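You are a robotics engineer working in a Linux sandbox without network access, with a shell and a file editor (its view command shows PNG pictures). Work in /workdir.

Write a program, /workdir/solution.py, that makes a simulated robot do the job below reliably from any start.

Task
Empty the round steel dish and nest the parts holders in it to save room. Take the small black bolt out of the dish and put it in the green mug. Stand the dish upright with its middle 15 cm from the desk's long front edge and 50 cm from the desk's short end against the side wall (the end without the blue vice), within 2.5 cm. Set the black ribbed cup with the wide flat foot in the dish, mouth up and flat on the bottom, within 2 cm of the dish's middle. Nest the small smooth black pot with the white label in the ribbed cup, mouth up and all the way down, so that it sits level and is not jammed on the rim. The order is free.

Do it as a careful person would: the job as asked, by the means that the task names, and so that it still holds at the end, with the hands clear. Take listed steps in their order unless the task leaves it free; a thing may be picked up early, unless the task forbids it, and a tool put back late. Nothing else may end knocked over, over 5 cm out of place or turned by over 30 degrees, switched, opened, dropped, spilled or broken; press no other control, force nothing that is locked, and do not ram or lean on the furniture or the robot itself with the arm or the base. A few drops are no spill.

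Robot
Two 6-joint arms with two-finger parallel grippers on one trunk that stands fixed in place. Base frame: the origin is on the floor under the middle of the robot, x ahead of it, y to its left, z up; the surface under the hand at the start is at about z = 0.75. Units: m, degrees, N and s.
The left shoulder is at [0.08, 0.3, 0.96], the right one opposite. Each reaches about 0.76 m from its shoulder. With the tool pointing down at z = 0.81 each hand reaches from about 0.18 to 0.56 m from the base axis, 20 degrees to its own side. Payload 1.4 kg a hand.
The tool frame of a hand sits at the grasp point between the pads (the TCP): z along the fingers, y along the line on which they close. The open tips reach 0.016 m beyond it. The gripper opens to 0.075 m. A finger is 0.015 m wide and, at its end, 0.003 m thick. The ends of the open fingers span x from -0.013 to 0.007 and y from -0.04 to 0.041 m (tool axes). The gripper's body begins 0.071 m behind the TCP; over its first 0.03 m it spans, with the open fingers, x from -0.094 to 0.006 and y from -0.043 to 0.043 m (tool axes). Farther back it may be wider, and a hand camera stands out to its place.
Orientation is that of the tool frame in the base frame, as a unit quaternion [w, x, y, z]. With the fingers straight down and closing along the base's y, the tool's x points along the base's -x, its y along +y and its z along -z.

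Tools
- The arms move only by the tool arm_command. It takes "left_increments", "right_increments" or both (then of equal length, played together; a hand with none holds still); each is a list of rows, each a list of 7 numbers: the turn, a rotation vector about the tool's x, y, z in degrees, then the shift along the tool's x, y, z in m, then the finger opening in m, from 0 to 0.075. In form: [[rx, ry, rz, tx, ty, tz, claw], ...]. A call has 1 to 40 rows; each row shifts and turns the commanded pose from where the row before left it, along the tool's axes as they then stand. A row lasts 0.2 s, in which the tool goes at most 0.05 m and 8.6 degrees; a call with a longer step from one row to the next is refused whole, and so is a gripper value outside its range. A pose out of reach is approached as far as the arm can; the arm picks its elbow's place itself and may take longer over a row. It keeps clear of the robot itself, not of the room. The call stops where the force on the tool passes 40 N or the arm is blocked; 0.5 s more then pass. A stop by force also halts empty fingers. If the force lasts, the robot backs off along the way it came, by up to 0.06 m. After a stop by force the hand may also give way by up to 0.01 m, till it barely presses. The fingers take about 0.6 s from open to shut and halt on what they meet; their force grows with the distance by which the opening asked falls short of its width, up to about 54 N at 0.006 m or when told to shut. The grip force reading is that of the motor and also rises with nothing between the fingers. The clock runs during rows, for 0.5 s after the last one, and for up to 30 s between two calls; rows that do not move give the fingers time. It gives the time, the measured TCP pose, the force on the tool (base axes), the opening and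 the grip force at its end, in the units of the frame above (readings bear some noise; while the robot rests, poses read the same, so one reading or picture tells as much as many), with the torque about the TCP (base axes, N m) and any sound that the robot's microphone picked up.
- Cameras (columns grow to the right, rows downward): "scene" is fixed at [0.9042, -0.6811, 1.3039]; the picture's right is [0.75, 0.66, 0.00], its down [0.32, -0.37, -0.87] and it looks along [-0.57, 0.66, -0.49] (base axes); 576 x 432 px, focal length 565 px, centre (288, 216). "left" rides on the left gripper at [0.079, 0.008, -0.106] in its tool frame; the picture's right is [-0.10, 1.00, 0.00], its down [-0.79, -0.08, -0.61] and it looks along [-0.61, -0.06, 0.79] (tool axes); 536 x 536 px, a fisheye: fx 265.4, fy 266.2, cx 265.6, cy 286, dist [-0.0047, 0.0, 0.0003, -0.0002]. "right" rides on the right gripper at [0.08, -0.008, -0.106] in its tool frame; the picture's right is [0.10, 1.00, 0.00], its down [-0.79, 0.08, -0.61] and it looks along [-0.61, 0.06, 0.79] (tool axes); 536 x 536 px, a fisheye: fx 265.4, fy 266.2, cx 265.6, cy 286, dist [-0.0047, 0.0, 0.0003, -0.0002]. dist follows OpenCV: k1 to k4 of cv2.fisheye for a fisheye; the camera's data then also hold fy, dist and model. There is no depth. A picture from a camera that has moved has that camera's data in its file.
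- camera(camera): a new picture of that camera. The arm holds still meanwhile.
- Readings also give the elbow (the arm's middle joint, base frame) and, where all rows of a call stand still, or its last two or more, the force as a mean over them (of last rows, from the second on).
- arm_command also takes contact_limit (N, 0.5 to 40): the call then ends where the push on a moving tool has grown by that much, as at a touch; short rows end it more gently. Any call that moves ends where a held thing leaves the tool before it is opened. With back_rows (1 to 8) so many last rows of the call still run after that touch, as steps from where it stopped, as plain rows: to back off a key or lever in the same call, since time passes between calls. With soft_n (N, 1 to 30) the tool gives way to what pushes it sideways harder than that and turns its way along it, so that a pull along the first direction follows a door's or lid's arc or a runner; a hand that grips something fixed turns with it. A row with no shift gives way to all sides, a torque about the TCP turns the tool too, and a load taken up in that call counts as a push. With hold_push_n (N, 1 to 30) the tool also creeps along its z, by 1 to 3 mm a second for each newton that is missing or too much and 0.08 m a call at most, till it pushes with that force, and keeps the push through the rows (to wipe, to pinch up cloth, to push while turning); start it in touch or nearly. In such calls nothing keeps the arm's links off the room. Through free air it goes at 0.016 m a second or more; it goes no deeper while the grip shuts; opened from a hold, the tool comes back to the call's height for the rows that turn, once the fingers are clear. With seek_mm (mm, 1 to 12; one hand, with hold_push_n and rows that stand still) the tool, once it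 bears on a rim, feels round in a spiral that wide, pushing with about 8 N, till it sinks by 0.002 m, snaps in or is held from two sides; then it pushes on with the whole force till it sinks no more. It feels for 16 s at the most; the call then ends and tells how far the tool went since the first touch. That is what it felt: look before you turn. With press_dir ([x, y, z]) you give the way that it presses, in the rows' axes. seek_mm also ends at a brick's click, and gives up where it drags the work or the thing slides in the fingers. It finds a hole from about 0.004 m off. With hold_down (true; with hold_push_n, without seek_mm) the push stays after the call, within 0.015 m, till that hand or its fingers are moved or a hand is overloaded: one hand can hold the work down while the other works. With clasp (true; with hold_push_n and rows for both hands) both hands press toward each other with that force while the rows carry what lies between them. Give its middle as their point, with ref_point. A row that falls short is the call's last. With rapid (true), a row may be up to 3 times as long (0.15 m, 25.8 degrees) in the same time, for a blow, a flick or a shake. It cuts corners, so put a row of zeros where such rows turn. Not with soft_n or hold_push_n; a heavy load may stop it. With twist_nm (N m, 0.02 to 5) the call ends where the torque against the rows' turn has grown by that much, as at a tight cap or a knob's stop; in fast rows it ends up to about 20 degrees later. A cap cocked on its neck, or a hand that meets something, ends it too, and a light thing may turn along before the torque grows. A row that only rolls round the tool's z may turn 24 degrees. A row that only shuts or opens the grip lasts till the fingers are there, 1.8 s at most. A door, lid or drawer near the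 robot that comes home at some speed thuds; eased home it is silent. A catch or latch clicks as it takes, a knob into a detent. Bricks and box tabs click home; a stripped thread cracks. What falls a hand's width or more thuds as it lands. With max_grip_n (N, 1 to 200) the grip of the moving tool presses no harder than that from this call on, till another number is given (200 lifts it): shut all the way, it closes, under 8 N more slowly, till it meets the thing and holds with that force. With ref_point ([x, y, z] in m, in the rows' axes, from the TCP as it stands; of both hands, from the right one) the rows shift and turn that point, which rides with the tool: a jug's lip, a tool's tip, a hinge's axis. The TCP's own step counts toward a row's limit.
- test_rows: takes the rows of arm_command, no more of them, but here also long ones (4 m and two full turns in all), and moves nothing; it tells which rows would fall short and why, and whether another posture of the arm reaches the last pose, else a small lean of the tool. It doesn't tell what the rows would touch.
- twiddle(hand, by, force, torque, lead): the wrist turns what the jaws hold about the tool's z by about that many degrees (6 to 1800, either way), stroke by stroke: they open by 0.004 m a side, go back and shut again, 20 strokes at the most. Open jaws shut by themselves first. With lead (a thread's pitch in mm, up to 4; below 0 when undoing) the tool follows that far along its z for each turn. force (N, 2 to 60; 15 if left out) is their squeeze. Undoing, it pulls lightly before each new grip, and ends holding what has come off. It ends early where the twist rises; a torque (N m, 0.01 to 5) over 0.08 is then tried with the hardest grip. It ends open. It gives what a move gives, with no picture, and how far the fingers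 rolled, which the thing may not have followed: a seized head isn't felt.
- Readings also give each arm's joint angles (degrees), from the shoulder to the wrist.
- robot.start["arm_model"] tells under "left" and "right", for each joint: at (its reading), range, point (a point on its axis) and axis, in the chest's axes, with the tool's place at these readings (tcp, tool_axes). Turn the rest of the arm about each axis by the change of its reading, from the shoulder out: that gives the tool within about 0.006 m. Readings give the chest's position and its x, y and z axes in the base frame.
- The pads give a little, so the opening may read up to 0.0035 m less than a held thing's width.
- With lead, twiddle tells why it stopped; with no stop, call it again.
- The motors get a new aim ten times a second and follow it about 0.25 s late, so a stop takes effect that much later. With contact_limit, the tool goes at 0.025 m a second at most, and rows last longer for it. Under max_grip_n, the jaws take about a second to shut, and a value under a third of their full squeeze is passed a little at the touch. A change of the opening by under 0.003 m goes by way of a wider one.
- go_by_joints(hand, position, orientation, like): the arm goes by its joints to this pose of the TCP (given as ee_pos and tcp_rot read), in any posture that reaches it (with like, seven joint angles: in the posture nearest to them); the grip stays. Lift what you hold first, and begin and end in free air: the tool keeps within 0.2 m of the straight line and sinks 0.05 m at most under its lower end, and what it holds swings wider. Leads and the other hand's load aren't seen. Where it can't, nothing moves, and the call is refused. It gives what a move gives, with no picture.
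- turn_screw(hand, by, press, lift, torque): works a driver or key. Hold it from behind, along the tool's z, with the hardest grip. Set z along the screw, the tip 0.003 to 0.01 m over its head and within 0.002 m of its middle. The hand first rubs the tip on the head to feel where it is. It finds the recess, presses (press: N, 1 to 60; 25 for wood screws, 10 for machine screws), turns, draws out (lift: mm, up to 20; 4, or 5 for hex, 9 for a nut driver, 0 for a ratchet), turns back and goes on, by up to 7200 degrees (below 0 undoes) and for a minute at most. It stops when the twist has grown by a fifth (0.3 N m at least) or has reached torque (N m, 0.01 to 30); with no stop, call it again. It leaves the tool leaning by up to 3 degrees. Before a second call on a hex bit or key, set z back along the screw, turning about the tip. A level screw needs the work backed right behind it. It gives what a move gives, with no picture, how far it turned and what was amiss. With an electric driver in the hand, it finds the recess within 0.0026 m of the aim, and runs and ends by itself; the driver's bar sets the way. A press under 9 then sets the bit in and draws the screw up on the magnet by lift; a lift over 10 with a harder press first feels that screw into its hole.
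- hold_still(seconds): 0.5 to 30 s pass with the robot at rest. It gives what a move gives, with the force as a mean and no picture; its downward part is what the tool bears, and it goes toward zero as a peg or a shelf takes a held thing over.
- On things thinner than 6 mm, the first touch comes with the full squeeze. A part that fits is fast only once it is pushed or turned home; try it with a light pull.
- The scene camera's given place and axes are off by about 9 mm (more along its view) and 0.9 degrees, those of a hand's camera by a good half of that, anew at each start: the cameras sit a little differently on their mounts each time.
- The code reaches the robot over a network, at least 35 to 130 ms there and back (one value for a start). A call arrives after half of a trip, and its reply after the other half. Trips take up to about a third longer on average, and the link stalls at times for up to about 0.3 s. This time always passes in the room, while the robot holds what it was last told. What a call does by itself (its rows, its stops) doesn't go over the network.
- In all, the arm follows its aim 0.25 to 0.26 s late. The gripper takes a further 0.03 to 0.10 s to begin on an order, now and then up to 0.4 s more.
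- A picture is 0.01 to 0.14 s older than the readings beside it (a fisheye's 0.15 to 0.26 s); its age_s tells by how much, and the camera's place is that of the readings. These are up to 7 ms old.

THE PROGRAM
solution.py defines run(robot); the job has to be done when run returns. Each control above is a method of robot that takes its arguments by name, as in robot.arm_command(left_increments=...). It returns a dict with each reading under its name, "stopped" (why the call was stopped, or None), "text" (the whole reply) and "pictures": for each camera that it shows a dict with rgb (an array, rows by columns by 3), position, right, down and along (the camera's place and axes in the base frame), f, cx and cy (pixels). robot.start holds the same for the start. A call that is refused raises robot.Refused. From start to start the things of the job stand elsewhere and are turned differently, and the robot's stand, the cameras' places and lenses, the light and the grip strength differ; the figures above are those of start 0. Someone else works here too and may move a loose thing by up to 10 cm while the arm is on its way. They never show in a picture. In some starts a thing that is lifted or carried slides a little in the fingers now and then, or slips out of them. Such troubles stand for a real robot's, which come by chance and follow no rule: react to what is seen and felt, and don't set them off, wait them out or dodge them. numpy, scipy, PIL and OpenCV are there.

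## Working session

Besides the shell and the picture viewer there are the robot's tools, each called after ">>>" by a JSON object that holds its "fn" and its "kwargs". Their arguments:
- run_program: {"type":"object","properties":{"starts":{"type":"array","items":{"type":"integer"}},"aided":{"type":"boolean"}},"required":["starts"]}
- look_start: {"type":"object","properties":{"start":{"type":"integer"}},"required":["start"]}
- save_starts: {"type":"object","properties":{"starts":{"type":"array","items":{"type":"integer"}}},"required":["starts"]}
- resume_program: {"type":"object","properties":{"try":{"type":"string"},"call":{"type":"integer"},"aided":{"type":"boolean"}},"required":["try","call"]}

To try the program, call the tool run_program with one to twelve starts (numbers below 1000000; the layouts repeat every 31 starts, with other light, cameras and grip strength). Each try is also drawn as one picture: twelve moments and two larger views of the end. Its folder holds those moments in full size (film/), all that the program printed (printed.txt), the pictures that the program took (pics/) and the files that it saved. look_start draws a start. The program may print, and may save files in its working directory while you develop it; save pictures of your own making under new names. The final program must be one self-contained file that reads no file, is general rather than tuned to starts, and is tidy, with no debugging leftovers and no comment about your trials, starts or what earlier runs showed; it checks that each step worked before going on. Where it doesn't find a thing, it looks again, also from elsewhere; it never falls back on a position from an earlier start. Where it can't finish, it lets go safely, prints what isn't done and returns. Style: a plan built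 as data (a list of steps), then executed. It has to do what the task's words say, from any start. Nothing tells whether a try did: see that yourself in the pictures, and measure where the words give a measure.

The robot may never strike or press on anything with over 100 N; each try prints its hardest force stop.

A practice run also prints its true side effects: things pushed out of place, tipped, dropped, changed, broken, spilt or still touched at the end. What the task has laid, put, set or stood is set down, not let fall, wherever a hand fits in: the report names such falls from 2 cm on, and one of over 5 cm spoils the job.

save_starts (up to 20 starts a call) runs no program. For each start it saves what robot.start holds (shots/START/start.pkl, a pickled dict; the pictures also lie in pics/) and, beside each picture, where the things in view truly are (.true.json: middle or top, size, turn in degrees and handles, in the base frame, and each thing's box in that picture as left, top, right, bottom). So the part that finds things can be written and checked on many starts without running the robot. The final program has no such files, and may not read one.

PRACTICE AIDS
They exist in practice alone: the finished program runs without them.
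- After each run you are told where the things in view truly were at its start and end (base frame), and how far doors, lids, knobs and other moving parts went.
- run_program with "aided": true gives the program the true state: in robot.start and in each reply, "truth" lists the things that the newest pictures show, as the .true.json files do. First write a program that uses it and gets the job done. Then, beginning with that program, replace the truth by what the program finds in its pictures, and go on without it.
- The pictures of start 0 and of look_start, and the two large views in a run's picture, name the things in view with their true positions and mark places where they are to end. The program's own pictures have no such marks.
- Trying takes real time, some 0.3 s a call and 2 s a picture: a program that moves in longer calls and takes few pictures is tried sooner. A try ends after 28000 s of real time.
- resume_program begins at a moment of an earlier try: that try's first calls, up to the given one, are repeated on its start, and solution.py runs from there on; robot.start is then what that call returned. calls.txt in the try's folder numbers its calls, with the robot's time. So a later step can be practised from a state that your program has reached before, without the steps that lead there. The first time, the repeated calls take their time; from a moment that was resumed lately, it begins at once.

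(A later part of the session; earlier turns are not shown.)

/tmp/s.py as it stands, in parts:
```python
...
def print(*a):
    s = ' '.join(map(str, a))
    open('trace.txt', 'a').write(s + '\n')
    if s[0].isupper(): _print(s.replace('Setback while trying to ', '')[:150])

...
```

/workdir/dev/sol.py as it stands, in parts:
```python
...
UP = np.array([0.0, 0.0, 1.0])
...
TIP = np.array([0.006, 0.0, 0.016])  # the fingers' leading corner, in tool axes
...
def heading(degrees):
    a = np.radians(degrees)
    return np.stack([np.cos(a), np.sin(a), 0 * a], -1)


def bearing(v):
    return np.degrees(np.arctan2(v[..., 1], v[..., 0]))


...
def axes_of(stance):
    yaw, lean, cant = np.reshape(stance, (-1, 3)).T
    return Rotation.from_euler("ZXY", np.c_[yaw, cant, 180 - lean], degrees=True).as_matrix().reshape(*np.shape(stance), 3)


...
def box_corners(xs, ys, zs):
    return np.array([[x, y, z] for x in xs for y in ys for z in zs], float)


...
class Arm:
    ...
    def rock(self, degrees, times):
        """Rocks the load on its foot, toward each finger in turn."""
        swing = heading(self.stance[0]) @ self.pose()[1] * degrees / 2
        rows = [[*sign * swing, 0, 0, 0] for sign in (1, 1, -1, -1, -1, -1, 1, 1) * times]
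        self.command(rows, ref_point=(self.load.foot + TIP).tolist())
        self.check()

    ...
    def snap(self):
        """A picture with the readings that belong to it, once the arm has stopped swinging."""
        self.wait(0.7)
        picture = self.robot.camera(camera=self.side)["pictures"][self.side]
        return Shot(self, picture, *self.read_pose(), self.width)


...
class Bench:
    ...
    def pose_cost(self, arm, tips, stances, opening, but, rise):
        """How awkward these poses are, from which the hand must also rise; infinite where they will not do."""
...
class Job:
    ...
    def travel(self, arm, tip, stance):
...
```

```bash
cd /workdir; cat dev/p6_job.py
```

```text
# Fingertip places and yaws from which the hands see the desk, and at which they wait out of each other's way.
LOOKOUTS = {"left": [(0.29, 0.14, 1.00, -35), (0.27, 0.25, 1.01, 10), (0.26, 0.22, 1.01, -10)],
            "right": [(0.29, -0.15, 1.00, 35), (0.27, -0.44, 1.00, -50), (0.31, -0.33, 1.00, -10), (0.26, -0.27, 1.01, 10)]}
RESTS = {"left": (0.28, 0.33, 0.99, -20), "right": (0.28, -0.35, 0.99, 20)}
# How the lookouts are shifted from one round of looking to the next.
LOOKOUT_SHIFTS = [(0, 0, 0, 0), (0.035, -0.04, -0.02, 15), (0.02, -0.03, -0.035, -15)]
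# The heights and the slants from which the camera looks into the mug, and at things in the open.
VIEWS = {"mug": ((0.235, 0.21), (0, 6, 12)), "open": ((0.2, 0.17), (20, 30, 40))}


class Job:
    def __init__(self, robot):
        self.arms = [Arm(robot, "left"), Arm(robot, "right")]
        self.bench = Bench()
        self.busy = None  # the arm that is out over the desk
        self.rounds, self.survey_shots = 0, []
        self.bolt_hint = None  # where the bolt is likely to be while it is out of sight
        self.unsure = set()  # the things that have slipped out or gone unseen, and have not been set down well since
        self.askew = False  # whether the pot has been seen tilted since it was last let go
        self.seated = False  # whether the pot reached the cup's floor when it was last nested
        self.inspected = False

    # Moving and looking

    def travel(self, arm, tip, stance):
        if self.busy not in (arm, None):
            self.park(self.busy)
        self.busy, self.inspected = arm, False
        path = self.bench.route(arm, tip, stance)
        if path[0][0][2] > arm.tip[2] + 0.005:
            arm.creep(*path[0], step=0.02)
        arm.go(path[1:])
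        arm.settle(tip, stance)

    def visit(self, arm, station):
        *tip, yaw = station
        self.travel(arm, np.array(tip), (yaw, 0, 0))

    def park(self, arm):
        """Brings a hand to its rest, or to its last lookout if the wall may be too near for that."""
        bench, rest = self.bench, RESTS[arm.side]
        self.visit(arm, rest if self.end_found() and bench.end - bench.along @ rest[:3] > 0.2 else LOOKOUTS[arm.side][-1])
        if arm.opening < OPEN and not arm.load:
            arm.grip(OPEN)
        self.busy = None

    def draw_back(self):
        for arm in sorted(self.arms, key=lambda arm: arm is not self.busy):
            self.park(arm)

    def look_round(self):
        """Pictures from all lookouts."""
        shift, shots = LOOKOUT_SHIFTS[self.rounds % len(LOOKOUT_SHIFTS)], []
        self.rounds += 1
        for arm in self.arms:
            for lookout in np.add(LOOKOUTS[arm.side], shift):
                self.visit(arm, lookout)
                shots.append(arm.snap())
        return shots

    def look(self, arm, *wanted):
        """Takes a picture and notes where the wanted things are, and any other that has been moved. Returns what it saw."""
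        bench, view = self.bench, View(arm.snap())
        held = [name for hand in self.arms if hand.load for name in (hand.load.name, *hand.load.contents)]
        if arm.load:
            self.gauge(arm, view)
            tip, axes = arm.pose()
            view.hide(tip + arm.load_points() @ axes.T)
        seen = set()
        for name, foot in bench.sightings(view, [name for name in ROUND if name not in held]).items():
            if np.linalg.norm(foot - view.place) < 0.48:
                exact = name in wanted or "bolt" in wanted and name == bench.holder_of("bolt")
                bench.note(name, foot, 0 if exact else 0.01 + 0.08 * apart(foot, view.place))
                seen.add(name)
        if "pot" in wanted and (foot := view.fit_askew("pot", bench.things["pot"])) is not None:
            bench.note("pot", foot)
            seen.add("pot")
            self.askew = True
        if "bolt" in wanted and bench.find_bolt(view, bench.things.get("bolt", self.bolt_hint)):
            seen.add("bolt")
        return seen

    def sight(self, arm, *names):
        """Sees these things from close by, if need be from higher up.

        Failing that, the waiting hand looks whether one has been moved.
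        """
        before, missing = dict(self.bench.things), set(names) - self.look(arm, *names)
        if missing:
            arm.creep(arm.tip + UP * 0.035, arm.stance, step=0.02)
            missing -= self.look(arm, *missing)
        if "bolt" in missing:
            self.lose_bolt(self.bench.things["bolt"])
            raise Setback("the bolt was not seen from close by")
        for name in missing:
            self.look(next(other for other in self.arms if other is not arm))
            if not self.bench.within(before[name], name, 0.02):
                raise Moved(f"the {name} is not where it was")
            raise Setback(f"the {name} was not seen from close by")

    def gauge(self, arm, view):
        """Notes where a held cup or pot sits in the fingers."""
        if arm.load.name in ("cup", "pot"):
            (tip, axes), foot = arm.pose(), arm.load_foot()
            fits = [fit for name in (NESTS if arm.load.contents else [arm.load.name])
                    for fit in view.find_round(name, foot, 0.015, lambda *_: foot[2])
                    if np.linalg.norm(fit.foot - foot) < 0.02]
            if fits:
                foot = max(fits, key=merit).foot
                arm.load = arm.load._replace(foot=(foot - tip) @ axes)
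            if arm.load.name == "pot" and view.fit_askew("pot", foot) is not None:
                self.askew = True

    def approach(self, arm, name, offset, stance, heights):
        """Brings the fingertips down over a point that lies at an offset from a thing, with a look at each height."""
        bench = self.bench
        for height, go, leeway in zip(heights, (self.travel, Arm.creep), (0.025, 0.015)):
            aim = bench.things[name]
            go(arm, aim + offset + UP * height, stance)
            self.sight(arm, name)
            if not bench.within(aim, name, leeway):
                raise Moved(f"the {name} is not where it was")

    # Taking and setting down

    def take(self, arm, name, stance):
        bench = self.bench
        offset, way = grip_offset(name, stance), way_out(name, stance)
        if arm.opening != SPREAD[name]:
            arm.grip(SPREAD[name])
        self.approach(arm, name, offset + 0.035 * (way - UP), stance, (HOVER, 0.038))
        tip = bench.grip_place(name, ON_WALL) + offset
        if name == "bolt":
            if abs(wrap(2 * (stance[0] - bench.bolt_yaw))) > 90:
                raise Moved("the bolt has turned")
            # By the dish's wall, the outer finger slides down it and keeps some push on, to sweep the bolt inward.
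            by_wall = apart(bench.grip_place(name, CLEAR_OF_WALL), bench.things[name]) > 0.006
            arm.touch_down(tip, stance, ease=0.4 if by_wall else 1.0)
            arm.grip(0.012)
            arm.touch_down(tip, stance, ease=0.4)
        elif not arm.creep(tip, stance, way=way) and arm.tip[2] > tip[2] + 0.005:
            raise Setback(f"the fingers landed on something before they were round the {name}")
        arm.grip(0.0)
        tip, axes = arm.pose()
        foot = bench.things[name] + (tip - offset - bench.things[name]) * [1, 1, 0]
        arm.load = Load(name, (foot - tip) @ axes, hull_of(name) @ axes, bench.contents(name), stance)
        if not arm.holds or arm.width > WIDTHS[name][1]:
            self.release(arm)
            raise Setback(f"the fingers did not get hold of the {name}")
        self.lift(arm, 0.018, stance)
        if name in ("cup", "pot"):
            self.look(arm)

    def lift(self, arm, height, stance):
        """Raises a hand. If it holds the pot in the cup, the cup gets time to slide off before it can fall far."""
        tip = arm.tip
        if arm.load and arm.load.name == "pot" and np.linalg.norm(arm.load_foot() - self.bench.floor("cup")) < 0.018:
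            arm.creep(tip + UP * 0.0055, stance, step=0.005)
            arm.wait(20)
        if arm.tip[2] < tip[2] + height:
            arm.creep(tip + UP * height, stance)

    def release(self, arm):
        """Opens the fingers, only a little if they have missed the thing, and draws them up clear of it."""
        name, stance = arm.load.name, arm.stance
        opening = SPREAD[name] if arm.holds else 0.008
        self.bench.note(name, arm.load_foot())
        self.unsure -= {name, *arm.load.contents}
        self.askew &= name != "pot"
        arm.load = None
        arm.grip(opening)
        tip, way = arm.tip, way_out(name, stance)
        arm.creep(tip + 0.03 * way, stance, way=way)
        arm.creep(tip + 0.03 * way + UP * 0.03, stance, step=0.02)

    def aim_into(self, arm, holder, stance):
        """Holds the load over a holder and looks. Returns where the fingertips will be once it stands in there."""
        self.approach(arm, holder, UP * FLOORS[holder] - axes_of(stance) @ arm.load.foot, stance, (0.05,))
        return self.bench.floor(holder) - axes_of(stance) @ arm.load.foot

    def set_down(self, arm, holder, target, stance):
        name = arm.load.name
        if holder == "cup":
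            self.nest(arm, stance)
            self.seated = self.seat(arm, stance)
        else:
            if holder:
                # The more the hand leans, the farther outward it pushes what it sets down.
                tip = self.aim_into(arm, holder, stance) - 0.0002 * stance[1] * heading(bearing(target - arm.base))
            else:
                tip = target - axes_of(stance) @ arm.load.foot
                self.travel(arm, tip + UP * 0.025, stance)
            if not arm.touch_down(tip, stance) or arm.tip[2] > tip[2] + 0.018:
                raise Setback(f"the {name} did not come to stand where it should")
        self.release(arm)
        self.confirm(arm, name, [other for other in HOLDERS[name] if self.bench.within(target, other, 0.03)])
        if holder == "cup" and not self.seated:
            raise Setback("the pot was neither seen nor felt to reach the cup's floor")

    def nest(self, arm, stance):
        """Lowers the pot into the cup. If it catches on the rim, it is wiggled, and then aimed anew a little to one side."""
        for nudge in [0 * UP, *0.0015 * heading(stance[0] + np.array([180, 0, 90, -90]))]:
            tip = self.aim_into(arm, "cup", stance) + nudge
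            if self.askew:
                raise Moved("the pot hangs askew in the fingers")
            arm.creep(tip + UP * 0.026, stance, step=0.006, press=0.011)
            for _ in range(4):
                arm.creep(tip - UP * 0.012, stance, step=0.004, press=0.011)
                if arm.tip[2] < tip[2] + 0.01:
                    return
                arm.rock(3, 2)
                tip[:2] = arm.tip[:2]
            arm.creep(tip + UP * 0.03, stance, step=0.004)
        raise Setback("the pot did not go down into the cup")

    def seat(self, arm, stance):
        """Rocks the pot down to the cup's floor; False if it is neither seen nor felt to get there.

        At some turns the two bind too hard for that; the pot is then lifted, turned a little and lowered again.
        It is felt to be down at the lowest height met, if that lies well below another or several turns have been tried.
        """
        twist, heights = np.copysign(13, wrap(bearing(arm.tip - arm.base) - stance[0])), []
        for turns in range(5):
            if turns:
                foot = arm.load_foot()
                self.lift(arm, 0.004, stance)
                stance, twist = stance + [twist, 0, 0], -twist
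                tip = foot - axes_of(stance) @ arm.load.foot
                arm.go([(tip + UP * (arm.tip[2] - tip[2]), stance)], sense=1)
                arm.creep(tip - UP * 0.02, stance, step=0.004, press=0.011)
                if arm.tip[2] > tip[2] + 0.009:
                    self.nest(arm, stance)
            for _ in range(2):
                arm.rock(6, 5)
                heights.append(arm.tip[2])
                seen = View(arm.snap()).shows_seated(arm.load_foot())
                felt = heights[-1] < min(heights) + 0.0015 and (heights[-1] < max(heights) - 0.004 or turns > 1)
                if seen or seen is None and felt:
                    return True
        return False

    def confirm(self, arm, name, holders):
        """Sees a thing stand upright where it was set down, and what holds it; if need be from another place."""
        self.unsure.add(name)
        if (missing := {name, *holders} - self.look(arm, name, *holders)) and not self.askew:
            if view := best_view(self.bench, [arm], self.bench.things[name], *VIEWS["open"]):
                self.travel(*view)
            self.sight(arm, *missing)
        if name == "pot" and self.askew:
            raise Moved("the pot sits askew")
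        self.unsure.discard(name)

    def drop_in_mug(self, arm, stance):
        """Reaches into the mug as far as the fingers fit, and lets go of the bolt."""
        bench, offset = self.bench, dip_offset(stance)
        self.approach(arm, "mug", offset, stance, (HOVER, 0.068))
        tip = bench.things["mug"] + offset
        if arm.creep(tip + UP * 0.016, stance):
            arm.creep(tip, stance, step=0.005, press=0.008)
        if arm.tip[2] > tip[2] + 0.01:
            raise Setback("the fingers did not get down into the mug")
        arm.load = None
        self.unsure.discard("bolt")
        self.lose_bolt(bench.floor("mug"))
        arm.grip(0.011, rows=3)
        arm.grip(0.0)
        arm.creep(tip + UP * 0.03, stance, step=0.007)
        arm.creep(tip + UP * HOVER, stance, step=0.02)
        self.look(arm, "mug")

    def lose_bolt(self, hint):
        self.bench.things.pop("bolt", None)
        self.bolt_hint = hint

    def play(self, name, move):
        holder = self.bench.holder_at(name, move.target)
        if not move.arm.load:
            self.take(move.arm, name, move.pick)
        if name == "dish":
            move = move._replace(target=move.target + self.bench.meet_halfway())
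        if holder and not self.bench.within(move.target, holder, 0.025):
            raise Moved(f"the {holder} is not where it was")
        if holder == "mug":
            self.drop_in_mug(move.arm, move.place)
        else:
            self.set_down(move.arm, holder, move.target, move.place)

    def free_hands(self, but=None):
        """Sets whatever a hand holds down at a free place."""
        for arm in self.arms:
            if arm.load and arm.load.name != but:
                self.play(arm.load.name, move_aside(self.bench, self.arms, arm.load.name))

    # The plan's steps and their checks

    def survey(self):
        self.survey_shots += self.look_round()
        self.bench.read_survey(self.survey_shots)
        self.bolt_hint = self.bench.floor("dish")
        self.draw_back()

    def surveyed(self):
        return self.bolt_hint is not None

    def find_end(self):
        """Turns the hands so that the desk's end shows beside their fingers."""
        shift, views = LOOKOUT_SHIFTS[self.rounds % len(LOOKOUT_SHIFTS)], []
        for arm, aside in product(self.arms, (-62, 62)):
            tip = np.add(LOOKOUTS[arm.side][0], shift)[:3]
            stance = np.array([bearing(self.bench.likely_end() - tip) + aside + shift[3], 0, 0])
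            if arm.strain(tip, axes_of(stance)) < 1:
                self.travel(arm, tip, stance)
                views.append(View(arm.snap()))
        self.bench.read_end(views, 0)
        if not self.end_found():
            raise Setback("the desk's end at the wall was not seen")
        self.draw_back()

    def end_found(self):
        return np.isfinite(self.bench.end)

    def find_bolt(self):
        """Looks into the dish, into the mug if it is near, and over the desk; first, and twice, at the likeliest place."""
        bench, hint = self.bench, self.bolt_hint
        left_in_mug = bench.holder_at("bolt", hint) == "mug" and "bolt" not in self.unsure
        desk = hint * [1, 1, 0] + UP * DESK + np.vstack([circle(0.05, count=3), circle(0.16, count=4)])
        places = [bench.floor("dish")] + ([bench.floor("mug")] if bench.within(hint, "mug", 0.12) else [])
        places += [place for place in desk if not (left_in_mug or bench.holder_at("bolt", place))]
        places.sort(key=lambda place: apart(place, hint))
        for place in [places[0], *places]:
            holder = bench.holder_at("bolt", place)
            if view := best_view(bench, self.arms, place, *VIEWS["mug" if holder == "mug" else "open"]):
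                self.travel(*view)
                self.bolt_hint = place
                if "bolt" in self.look(view[0], "bolt", holder):
                    return
                bench.mishaps.append(view)
        self.bolt_hint = hint
        if not left_in_mug:
            raise Setback("the bolt was not seen")
        print("The bolt was let go inside the mug, but does not show in it.")
        bench.things["bolt"] = bench.floor("mug")

    def bolt_found(self):
        return "bolt" in self.bench.things

    def clear_spot(self):
        name = self.bench.in_the_way()[0]
        self.free_hands(but=name)
        self.play(name, move_aside(self.bench, self.arms, name))

    def spot_clear(self):
        return not self.bench.in_the_way() or self.placed("dish")

    def target(self, name):
        return self.bench.spot if name == "dish" else self.bench.floor(HOLDERS[name][0])

    def bring(self, name):
        """Carries a thing to where it belongs.

        It goes to a free place first if no one hand reaches both places, or if it has to be stood level again.
        """
        bench, target = self.bench, self.target(name)
        self.free_hands(but=name)
        move = None if name == "pot" and self.askew else direct_move(bench, self.arms, name, target)
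        self.play(name, move or move_aside(bench, self.arms, name, target))

    def placed(self, name):
        held = {arm.load.name for arm in self.arms if arm.load}
        if name in held | self.unsure - {"bolt"} or name == "pot" and (self.askew or not self.seated):
            return False
        in_use = name == "dish" and (held or self.bench.contents("dish"))
        return self.bench.within(self.target(name), name, 0.02 if in_use else LEEWAY[name])

    def inspect(self):
        for arm in self.arms:
            self.visit(arm, LOOKOUTS[arm.side][-1])
            self.look(arm)
        self.inspected = True

    def is_inspected(self):
        return self.inspected

    def recover(self):
        """After a setback: draws back, sets down what is still held, and looks where everything is."""
        if not self.surveyed():
            return
        if arm := self.busy:
            self.bench.mishaps.append((arm, arm.tip, arm.stance))
        self.let_go()
        self.bench.locate([View(shot) for shot in self.look_round()])
        if self.bolt_found() and not self.placed("bolt"):
            self.lose_bolt(self.bench.things["bolt"])

    def let_go(self):
        bench, arm = self.bench, self.busy
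        if arm is None:
            return
        if arm.load and not arm.holds:
            name, foot, arm.load = arm.load.name, arm.load_foot(), None
            foot[2] = bench.support(name, foot)
            self.unsure.add(name)
            if name == "bolt":
                self.lose_bolt(foot)
            else:
                bench.note(name, foot)
        if arm.tip[2] < DESK + 0.16:
            self.lift(arm, max(0.03, DESK + 0.06 - arm.tip[2]), arm.stance)
        self.free_hands()


LEEWAY = {"bolt": 0.032, "dish": 0.012, "cup": 0.014, "pot": 0.006}  # how far from its target a thing may be seen
TRIES = 8

# A step is taken, with its arguments, while its check fails, provided that the steps it needs are done.
Step = namedtuple("Step", "key text action check arguments needs")
PLAN = [
    Step("survey", "survey the desk", Job.survey, Job.surveyed, (), ()),
    Step("end", "see where the desk ends", Job.find_end, Job.end_found, (), ("survey",)),
    Step("find", "see where the bolt is", Job.find_bolt, Job.bolt_found, (), ("end",)),
    Step("bolt", "put the bolt in the mug", Job.bring, Job.placed, ("bolt",), ("find",)),
    Step("clear", "clear the dish's spot", Job.clear_spot, Job.spot_clear, (), ("bolt",)),
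    Step("dish", "stand the dish on its spot", Job.bring, Job.placed, ("dish",), ("clear",)),
    Step("cup", "set the ribbed cup in the dish", Job.bring, Job.placed, ("cup",), ("dish",)),
    Step("pot", "nest the pot in the cup", Job.bring, Job.placed, ("pot",), ("cup",)),
    Step("inspect", "draw back and look over the result", Job.inspect, Job.is_inspected, (), ("survey",)),
]


def steps_done(job):
    done = set()
    for step in PLAN:
        if done.issuperset(step.needs) and step.check(job, *step.arguments):
            done.add(step.key)
    return done


def attempt(job, what, action, *arguments):
    """Runs an action; returns the trouble that it met, if any."""
    try:
        action(job, *arguments)
    except Exception as trouble:
        print(f"Setback while trying to {what}: {trouble}")
        return trouble
    return None


def run(robot):
    job, tries = Job(robot), Counter()
    while True:
        done = steps_done(job)
        due = [step for step in PLAN if step.key not in done and done.issuperset(step.needs) and tries[step] < TRIES]
        if not due:
            break
        step = due[0]
        tries[step] += 1
        trouble = attempt(job, step.text, step.action, *step.arguments)
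        if trouble and not isinstance(trouble, Moved):
            attempt(job, "recover", Job.recover)
    attempt(job, "let go", Job.let_go)
    attempt(job, "draw back", Job.draw_back)
    print("\n".join(f"Not done: {step.text}" for step in PLAN if step.key not in done) or "All done.")
```

```bash
cd /workdir; python3 dev/mugs.py /tmp/out.png runs/062_start*; ls runs/062_start195 runs/062_start195/pics | head -80; cat dev/h.py; cat dev/log_tail.py
```

```text
runs/062_start195:
calls.txt
film
film.png
pics
printed.txt
solution.py

runs/062_start195/pics:
000_left.json
000_left.png
000_right.json
000_right.png
000_scene.json
000_scene.png
006_left.json
006_left.png
009_left.json
009_left.png
013_left.json
013_left.png
020_right.json
020_right.png
024_right.json
024_right.png
027_right.json
027_right.png
031_right.json
031_right.png
040_right.json
040_right.png
046_right.json
046_right.png
056_right.json
056_right.png
083_right.json
083_right.png
090_right.json
090_right.png
114_right.json
114_right.png
119_right.json
119_right.png
132_left.json
132_left.png
140_left.json
140_left.png
172_left.json
172_left.png
178_left.json
178_left.png
186_left.json
186_left.png
193_left.json
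193_left.png
201_left.json
201_left.png
211_left.json
211_left.png
216_left.json
216_left.png
236_left.json
236_left.png
240_left.json
240_left.png
248_left.json
248_left.png
259_left.json
259_left.png
265_left.json
265_left.png
308_left.json
308_left.png
327_left.json
327_left.png
337_left.json
337_left.png
343_left.json
343_left.png
347_right.json
import sys,pickle,json,glob,time; sys.path.insert(0,'/workdir/dev')
from sol import *
np.set_printoptions(precision=1,suppress=True,linewidth=220)
NAMES={'mug':'mug','steel parts dish':'dish','ribbed end cap':'cup','small black pot':'pot','short five-millimetre bolt':'bolt','desk front strip':'strip','black controller box':'box'}
def truth(n):
    T={}
    for f in glob.glob(f'/workdir/shots/{n%31}/pics/*.true.json')+glob.glob(f'/workdir/shots/{n%31+31}/pics/*.true.json'):
        for t in json.load(open(f))['things']:
            if t['name'] in NAMES: T[NAMES[t['name']]]=t
    P={k:np.array([*t['centre'][:2],t['foot_top_z'][0]]) for k,t in T.items() if 'centre' in t}
    if 'mug' in T:
        h=np.array(T['mug']['handles'][0])-P['mug']; h[2]=0; P['mug']=P['mug']-0.019*unit(h); P['handle']=unit(h)
    a=T['dish']['yaw']+90; P['inward']=heading(a); P['goal']=P['dish']+0.01*heading(a)+0.18*heading(a+90); P['boltyaw']=T['bolt']['yaw'] if 'bolt' in T else None
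    return P
class Fake:
    def __init__(s,start): s.start=start
def load(f):
    st,log=pickle.load(open(f,'rb')); R=Fake(st); arms={h:Arm(R,h) for h in('left','right')}; shots=[]
    for h,c,r in log:
        if h=='scene': continue
        a=arms[h]; a.reading=r; shots.append(Shot(a,r['pictures'][h],*a.read_pose(),a.width))
    return st,arms,shots
def overlay(v,name,foot,half,size=380,img=None,axes=np.eye(3),g=0.6):
    sh=SHAPES[name]; u=v.project(foot+UP*sh.height/2); k=size/(2*half)
    M=np.array([[k,0,size/2-k*u[0]],[0,k,size/2-k*u[1]]])
    src=(255*(v.rgb[:,:,::-1]/255)**g).astype('u1') if img is None else cv2.cvtColor(img.clip(0,255).astype('u1'),cv2.COLOR_GRAY2BGR)
    im=cv2.warpAffine(src,M,(size,size),flags=cv2.INTER_CUBIC)
    m=cv2.warpAffine(v.mask,M,(size,size)); im[m<.5]=im[m<.5]*0.8+np.array([0,0,40])
    for q in v.ring_points(sh.rings,foot,axes)[1]@M[:,:2].T+M[:,2]: cv2.circle(im,(int(round(q[0])),int(round(q[1]))),1,(0,0,255) if name=='mug' else (0,255,0),-1)
    return im
def montage(ims,cols,f='dev/m1.png'):
    ims=list(ims)
    while len(ims)%cols: ims.append(ims[0]*0)
    cv2.imwrite(f,np.vstack([np.hstack(ims[i:i+cols]) for i in range(0,len(ims),cols)]))
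def quick(f,n):
    st,arms,shots=load(f); T=truth(n)
    for h,a in arms.items():
        S=[s for s in shots if s.arm is a and s.opening>0.07]; calibrate_mount(a,S); y=calibrate_wrist(a,S[:6])
        a.wrist_error[2]+=np.radians(wrap((np.degrees(y)-bearing(T['inward']))*4)/4)
    return arms,shots,T
COL=[(0,0,255),(0,160,0),(255,0,0),(0,160,200),(200,0,200),(200,160,0),(0,0,0),(120,120,120)]*3
def plot(curves,w=600,h=190):
    im=np.full((h,w,3),255,'u1')
    if not curves: return im
    lo=min(c.min() for _,c in curves);hi=max(c.max() for _,c in curves)
    for k in range(13): cv2.line(im,(k*w//12,0),(k*w//12,h),(225,225,225) if k!=6 else (120,120,120),1)
    for i,c in curves: cv2.polylines(im,[np.c_[np.linspace(0,w,len(c)),h-5-(c-lo)/(hi-lo)*(h-10)].astype('i4')],False,COL[i],1,cv2.LINE_AA)
    cv2.putText(im,'%.0f..%.0f'%(lo,hi),(3,14),0,.5,(0,0,0),1); cv2.rectangle(im,(0,0),(w-1,h-1),(0,0,0)); return im
def views_of(run,idx=None):
    st,log=pickle.load(open(run+'/log.pkl','rb')); out={}
    last={h:r['cal'] for h,c,r in log}
    for i,(h,c,r) in enumerate(log):
        if idx is not None and i not in idx: continue
        a=Arm(Fake(st),h); a.reading=r; a.wrist_error,a.camera_place=last[h] if 'survey' in r['where'] else r['cal']
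        v=View(Shot(a,r['pictures'][h],*a.read_pose(),a.width)); v.r=r; v.arm=a; v.load=r['load']; v.bare=v.mask.copy()
        if r['load']: tip,ax=a.pose(); v.hide(tip+(r['load'][1]@ax.T if len(r['load'][1])!=48 else ax@r['load'][2]+hull_of(r['load'][0])))
        v.T={NAMES[t['name']]:np.array([*t['centre'][:2],t['foot_top_z'][0]]) for t in r.get('truth',[]) if t['name'] in NAMES and 'centre' in t}
        v.tilt={NAMES[t['name']]:t.get('tilt') for t in r.get('truth',[]) if t['name'] in NAMES}
        out[i]=v
    return out


import pickle as _pickle, sys as _sys, copy as _copy
class _Logged:
    def __init__(s, robot):
        s._r, s.start, s.Refused, s.log, s.last, s.calls = robot, robot.start, robot.Refused, [], robot.start, []
    def __getattr__(s, name):
        def call(**k):
            r = getattr(s._r, name)(**k)
            f, where, arm = _sys._getframe(1), [], None
            while f and f.f_code.co_name != 'run':
                where.append(f.f_code.co_name)
                if isinstance(f.f_locals.get('self'), Arm): arm = f.f_locals['self']
                f = f.f_back
            where = '/'.join(w for w in where[::-1] if w not in ('command', 'follow', 'go', 'snap'))
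            state = dict(where=where, side=arm and arm.side, cal=arm and (arm.wrist_error.copy(), arm.camera_place.copy()), load=arm and arm.load and (arm.load.name, arm.load_points(), arm.load.foot))
            if name == 'camera': s.log.append((k['camera'], len(s.calls), {**s.last, **r, **state, 'things': _copy.deepcopy(JOB.bench.things), 'spot': JOB.bench.spot if JOB.end_found() else 0 * UP}))
            elif 'time' in r: s.last = r
            s.calls.append((name, k, {**{a: b for a, b in r.items() if a not in ('pictures',)}, **state}))
            return r
        return call
_run, _init = run, Job.__init__
def _i(self, robot):
    global JOB
    JOB = self; _init(self, robot)
Job.__init__ = _i
def run(robot):
    LOG = _Logged(robot)
    try: _run(LOG)
    finally:
        _pickle.dump((robot.start, LOG.log), open('log.pkl', 'wb')); _pickle.dump(LOG.calls, open('calls.pkl', 'wb'))
_print = print
def print(*a):
    s = ' '.join(map(str, a))
    open('trace.txt', 'a').write(s + '\n')
    if s[0].isupper(): _print(s.replace('Setback while trying to ', '')[:150])

_attempt = attempt
def attempt(job, what, action, *arguments):
    t = _attempt(job, what, action, *arguments)
    if t is not None and not isinstance(t, Setback):
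        import traceback; _print('CRASH', ''.join(traceback.format_exception(t))[-900:])
    return t
```

View /workdir/runs/062_start195/pics/327_left.png

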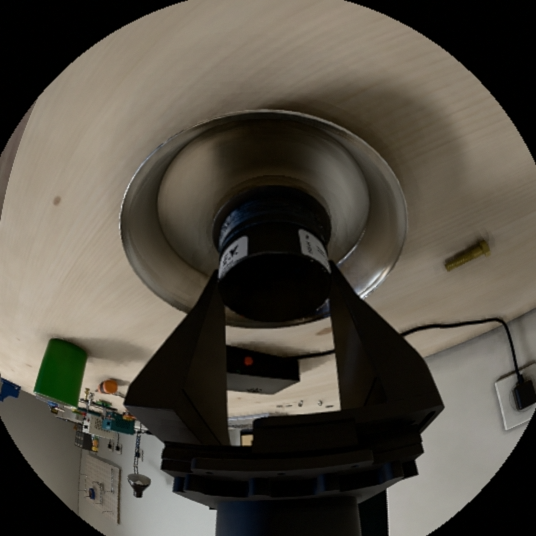

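View /workdir/runs/062_start195/pics/337_left.png

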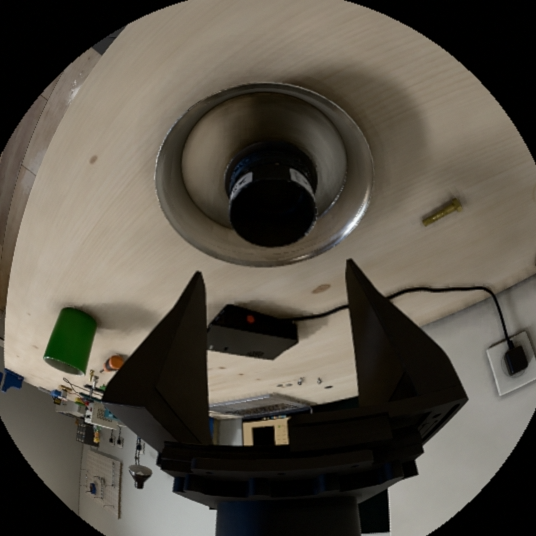

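View /tmp/out.png

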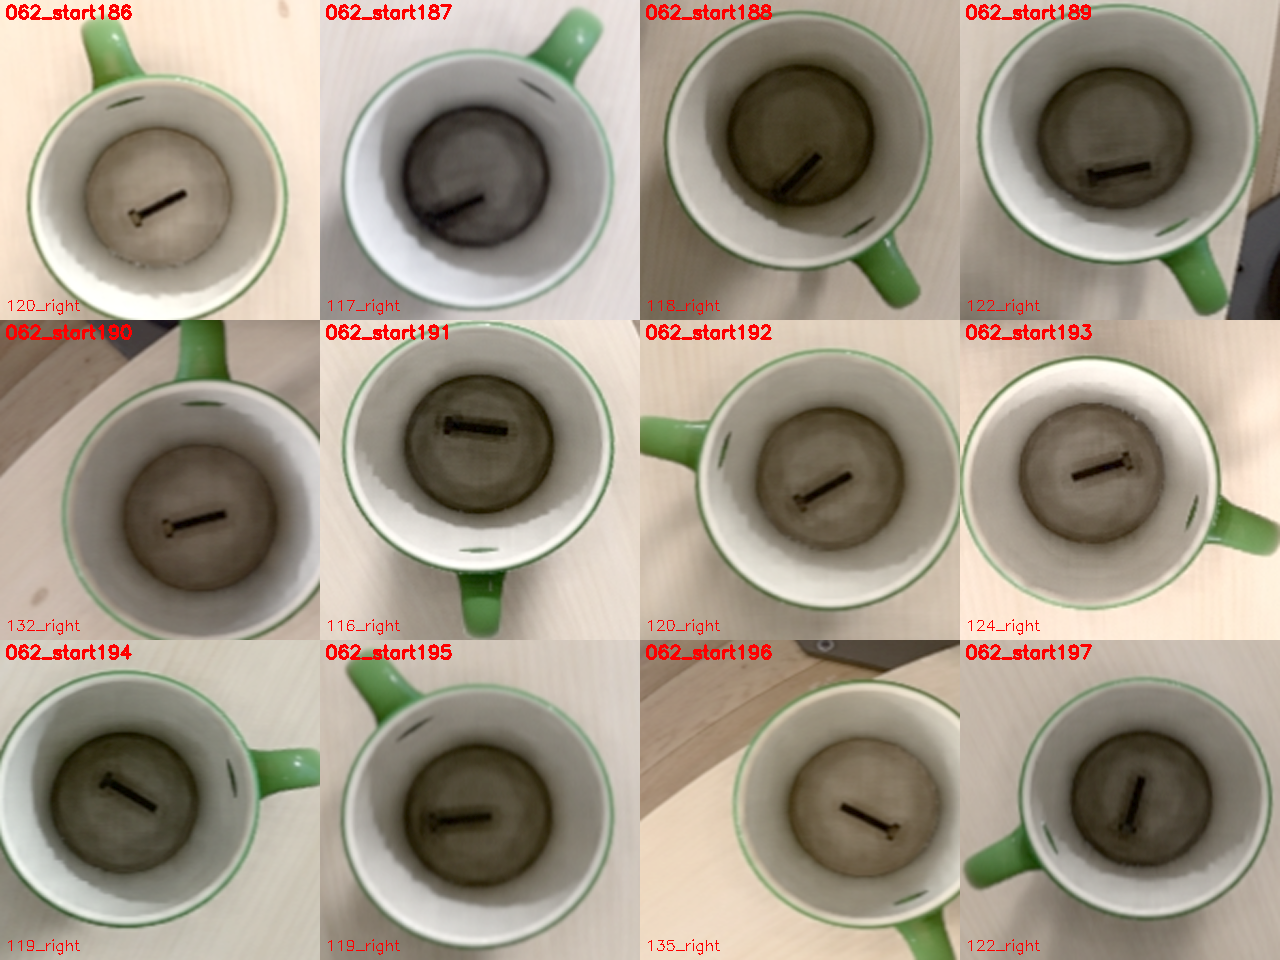

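```bash
cd /workdir; cat dev/t52.py; ls -la dev/*.pkl; ls runs | sed 's/_start.*//' | uniq -c | tail -30; df -h /workdir | tail -1; cat dev/judge.py
```

```text
from h import *
D=pickle.load(open('dev/seat2.pkl','rb'))
print(sorted(Counter((z,str(View(shot).shows_seated(foot))) for run,i,shot,foot,z in D if not run.startswith('039')).items()))
-rw-r--r-- 1 agent agent  59555755 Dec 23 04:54 dev/seat2.pkl
-rw-r--r-- 1 agent agent 652816070 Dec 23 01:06 dev/seat_views.pkl
-rw-r--r-- 1 agent agent     18172 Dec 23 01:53 dev/surv0.pkl
-rw-r--r-- 1 agent agent     18171 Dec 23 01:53 dev/surv1.pkl
      1 033
      1 034
      1 035
      1 036
      8 037
      1 038
      1 039
     12 040
     12 041
      2 042
      2 043
     12 044
      1 045
      1 046
      1 047
     12 048
      1 049
      1 050
     12 051
      1 052
      1 053
      1 054
      1 055
      1 056
     12 057
      1 058
      4 059
      1 060
      6 061
     12 062
/dev/vda        252G   13G   69G  15% /
# judge pasted end truths: n dishx dishy cupx cupy cupz potz
from h import *
for line in sys.stdin:
    n,dx,dy,cx,cy,cz,px,py,pz=map(float,line.split()); G=truth(int(n))['goal']
    print(int(n),'dish %.0f cup %.0f pot %.0f dz %.0f'%(1000*np.hypot(dx-G[0],dy-G[1]),1000*np.hypot(cx-dx,cy-dy),1000*np.hypot(cx-px,cy-py),1000*(pz-cz)))
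```

```bash
cd /workdir; cat > solution.py <<'EOF'
import pickle
def show(tag, r):
    print(tag, r.get('left_ee_pos'), r.get('left_tcp_rot'), r.get('left_wrist_force'), r.get('left_width'))
    for t in r.get('truth', []):
        if t['name'] in ('ribbed end cap', 'small black pot', 'steel parts dish'):
            print('   ', {k: v for k, v in t.items() if k in ('name', 'centre', 'foot_top_z', 'tilt', 'yaw')})
def run(robot):
    show('start', robot.start)
    r = robot.camera(camera='left'); show('cam', r)
    r = robot.arm_command(left_increments=[[0,0,0,0,0,0,0.075]]*3)
    r = robot.camera(camera='left'); show('open', r)
EOF
python3 dev/t52.py
```

```text
[((0, 'True'), 16), ((1, 'None'), 3), ((1, 'True'), 19), ((3, 'None'), 2), ((4, 'False'), 1), ((4, 'None'), 1), ((5, 'False'), 23), ((6, 'False'), 1)]
```

>>> {"fn": "resume_program", "kwargs": {"try": "062_start195", "call": 289, "aided": true}}

```text
start 195: the program ran to its end; ended at 336 s after 3 calls; force stops 0; side effects: none; picture: runs/063_start195/film.png
truly, at the start (base frame, m): short five-millimetre bolt middle [0.46, -0.091, 0.767], turned -90.0 degrees; mug middle [0.48, -0.323, 0.797], turned -61.0 degrees; steel parts dish middle [0.46, -0.08, 0.771], turned -90.0 degrees; desk front strip top [0.445, -0.55, 0.75], turned -90.0 degrees; ribbed end cap middle [0.441, 0.354, 0.762], turned 137.0 degrees; small black pot middle [0.354, 0.254, 0.767], turned -93.0 degrees; medium eight-millimetre bolt middle [0.608, 0.223, 0.755], turned -80.0 degrees; cross screwdriver middle [0.615, -0.5, 0.765], turned -82.0 degrees; long eight-millimetre bolt middle [0.601, 0.513, 0.755], turned -100.0 degrees; short eight-millimetre bolt middle [0.666, 0.499, 0.755], turned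 -60.0 degrees; vented controller lid middle [0.659, -0.072, 0.784], turned -61.0 degrees; black controller box middle [0.666, -0.069, 0.766], turned -69.0 degrees; black controller box cord middle [0.767, 0.178, 0.764]; long six-millimetre bolt middle [0.745, 0.113, 0.754], turned 110.0 degrees; yellow bolt middle [0.615, -0.64, 0.768], turned -78.0 degrees; yellow nut middle [0.615, -0.64, 0.764], turned -78.0 degrees
truly, at the end (base frame, m): mug middle [0.48, -0.323, 0.797], turned -61.0 degrees; steel parts dish middle [0.474, 0.1, 0.771], turned -73.0 degrees; desk front strip top [0.445, -0.55, 0.75], turned -90.0 degrees; ribbed end cap middle [0.483, 0.1, 0.776], turned 106.0 degrees; small black pot middle [0.483, 0.1, 0.79], turned -112.0 degrees; medium eight-millimetre bolt middle [0.608, 0.223, 0.755], turned -80.0 degrees; controller power button middle [0.628, -0.04, 0.768], slid to -0.0 (shut 0.0, open 0.002); vented controller lid middle [0.659, -0.072, 0.784], turned -61.0 degrees; black controller box middle [0.666, -0.069, 0.766], turned -69.0 degrees; black controller box cord middle [0.767, 0.178, 0.764]; cross screwdriver middle [0.615, -0.5, 0.765], turned -82.0 degrees; controller plug middle [0.868, 0.3, 0.88], turned -90.0 degrees; long eight-millimetre bolt middle [0.601, 0.513, 0.755], turned -100.0 degrees
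truly, parts that move: controller power button slides from 0 (shut) to 2 (open) mm: -0 at the start, -0 to -0 on the way, -0 at the end
start [0.4794, 0.0932, 0.8164] [0.161, 0.271, 0.949, -0.03] [2.8, -0.7, 2.3] 0.0545
    {'name': 'steel parts dish', 'centre': [0.474, 0.1, 0.771], 'yaw': -73.0, 'tilt': 0, 'foot_top_z': [0.75, 0.792]}
    {'name': 'ribbed end cap', 'centre': [0.483, 0.1, 0.776], 'yaw': 106.0, 'tilt': 1, 'foot_top_z': [0.764, 0.789]}
    {'name': 'small black pot', 'centre': [0.483, 0.1, 0.791], 'yaw': -112.0, 'tilt': 2, 'foot_top_z': [0.772, 0.809]}
cam None None None None
    {'name': 'steel parts dish', 'centre': [0.474, 0.1, 0.771], 'yaw': -73.0, 'tilt': 0, 'foot_top_z': [0.75, 0.792]}
    {'name': 'ribbed end cap', 'centre': [0.483, 0.1, 0.776], 'yaw': 106.0, 'tilt': 1, 'foot_top_z': [0.764, 0.789]}
    {'name': 'small black pot', 'centre': [0.483, 0.1, 0.791], 'yaw': -112.0, 'tilt': 2, 'foot_top_z': [0.772, 0.809]}
open None None None None
    {'name': 'steel parts dish', 'centre': [0.474, 0.1, 0.771], 'yaw': -73.0, 'tilt': 0, 'foot_top_z': [0.75, 0.792]}
    {'name': 'ribbed end cap', 'centre': [0.483, 0.1, 0.776], 'yaw': 106.0, 'tilt': 0, 'foot_top_z': [0.764, 0.788]}
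    {'name': 'small black pot', 'centre': [0.483, 0.1, 0.79], 'yaw': -112.0, 'tilt': 2, 'foot_top_z': [0.772, 0.809]}
```

```bash
cd /workdir; cp dev/sol.py solution.py; md5sum solution.py; cat runs/062_start195/pics/327_left.json; echo; for r in 037 040 041 044 048 051 057 061; do echo $r $(ls runs/${r}_start*/log.pkl 2>/dev/null | wc -l); done; grep -l seat2 dev/*.py
```

```text
023f9b8171e2aeca068a19b7d91d586d  solution.py
{"position": [0.3893, 0.1558, 0.8916], "right": [0.6, 0.7977, 0.0612], "down": [0.4129, -0.3742, 0.8304], "along": [0.6852, -0.473, -0.554], "f": 265.4, "cx": 265.6, "cy": 286.0, "fy": 266.2, "dist": [-0.0047, 0.0, 0.0003, -0.0002], "model": "fisheye", "age_s": 0.174}
037 8
040 0
041 0
044 0
048 0
051 0
057 0
061 6
dev/t49.py
dev/t50.py
dev/t52.py
```

```bash
cd /workdir; cat > dev/s_tail.py <<'EOF'


# harness: first nest is left unrocked; after each nest, pictures from several sides
_seat, _confirm, _N = Job.seat, Job.confirm, [0]
def _s(self, arm, stance):
    _N[0] += 1
    if _N[0] == 1:
        arm.rock(3, 1); arm.snap()
        return False
    return _seat(self, arm, stance)
def side_views(self, arm):
    bench = self.bench
    point = bench.things["dish"] + UP * 0.042
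    other = next(a for a in self.arms if a is not arm)
    for a, aside in ((arm, -65), (arm, 0), (arm, 65), (other, 0)):
        yaw = bearing(point - a.base) + aside
        stances = box_corners(yaw + np.array([-20, -10, 0, 10, 20]), np.arange(0, 41, 5), (0,))
        eyes = point + 0.145 * (UP - np.tan(np.radians(42)) * heading(stances[:, 0]))
        tips = eyes - axes_of(stances) @ (a.camera_place - TIP)
        cost = bench.pose_cost(a, tips, stances, a.opening, [], 0) + ((stances[:, 1] - 22) / 20) ** 2 + ((stances[:, 0] - yaw) / 25) ** 2
        if np.isfinite(cost.min()):
            self.travel(a, tips[cost.argmin()], stances[cost.argmin()])
            a.snap()
def _c(self, arm, name, holders):
    _confirm(self, arm, name, holders)
    if name == "pot" and "cup" in holders:
        side_views(self, arm)
Job.seat, Job.confirm = _s, _c
EOF
cat dev/sol.py dev/s_tail.py dev/log_tail.py > solution.py; python3 -c "import ast;ast.parse(open('solution.py').read())"
for d in runs/05[17]_start* runs/062_start*; do awk -v d=$d 'NR>1 && $2-p>8 && $2-p<9.2 && $4=="arm_command"{n++} {p=$2} END{printf "%s:%d ", substr(d,15), n}' $d/calls.txt; done
```

```text
123:3 124:1 126:3 128:1 130:1 132:7 134:1 136:3 137:5 139:1 142:1 145:1 158:2 160:2 162:1 164:3 166:1 169:3 171:1 172:3 174:1 175:1 177:1 179:2 186:1 187:1 188:1 189:1 190:3 191:1 192:1 193:2 194:3 195:1 196:12 197:1 
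```

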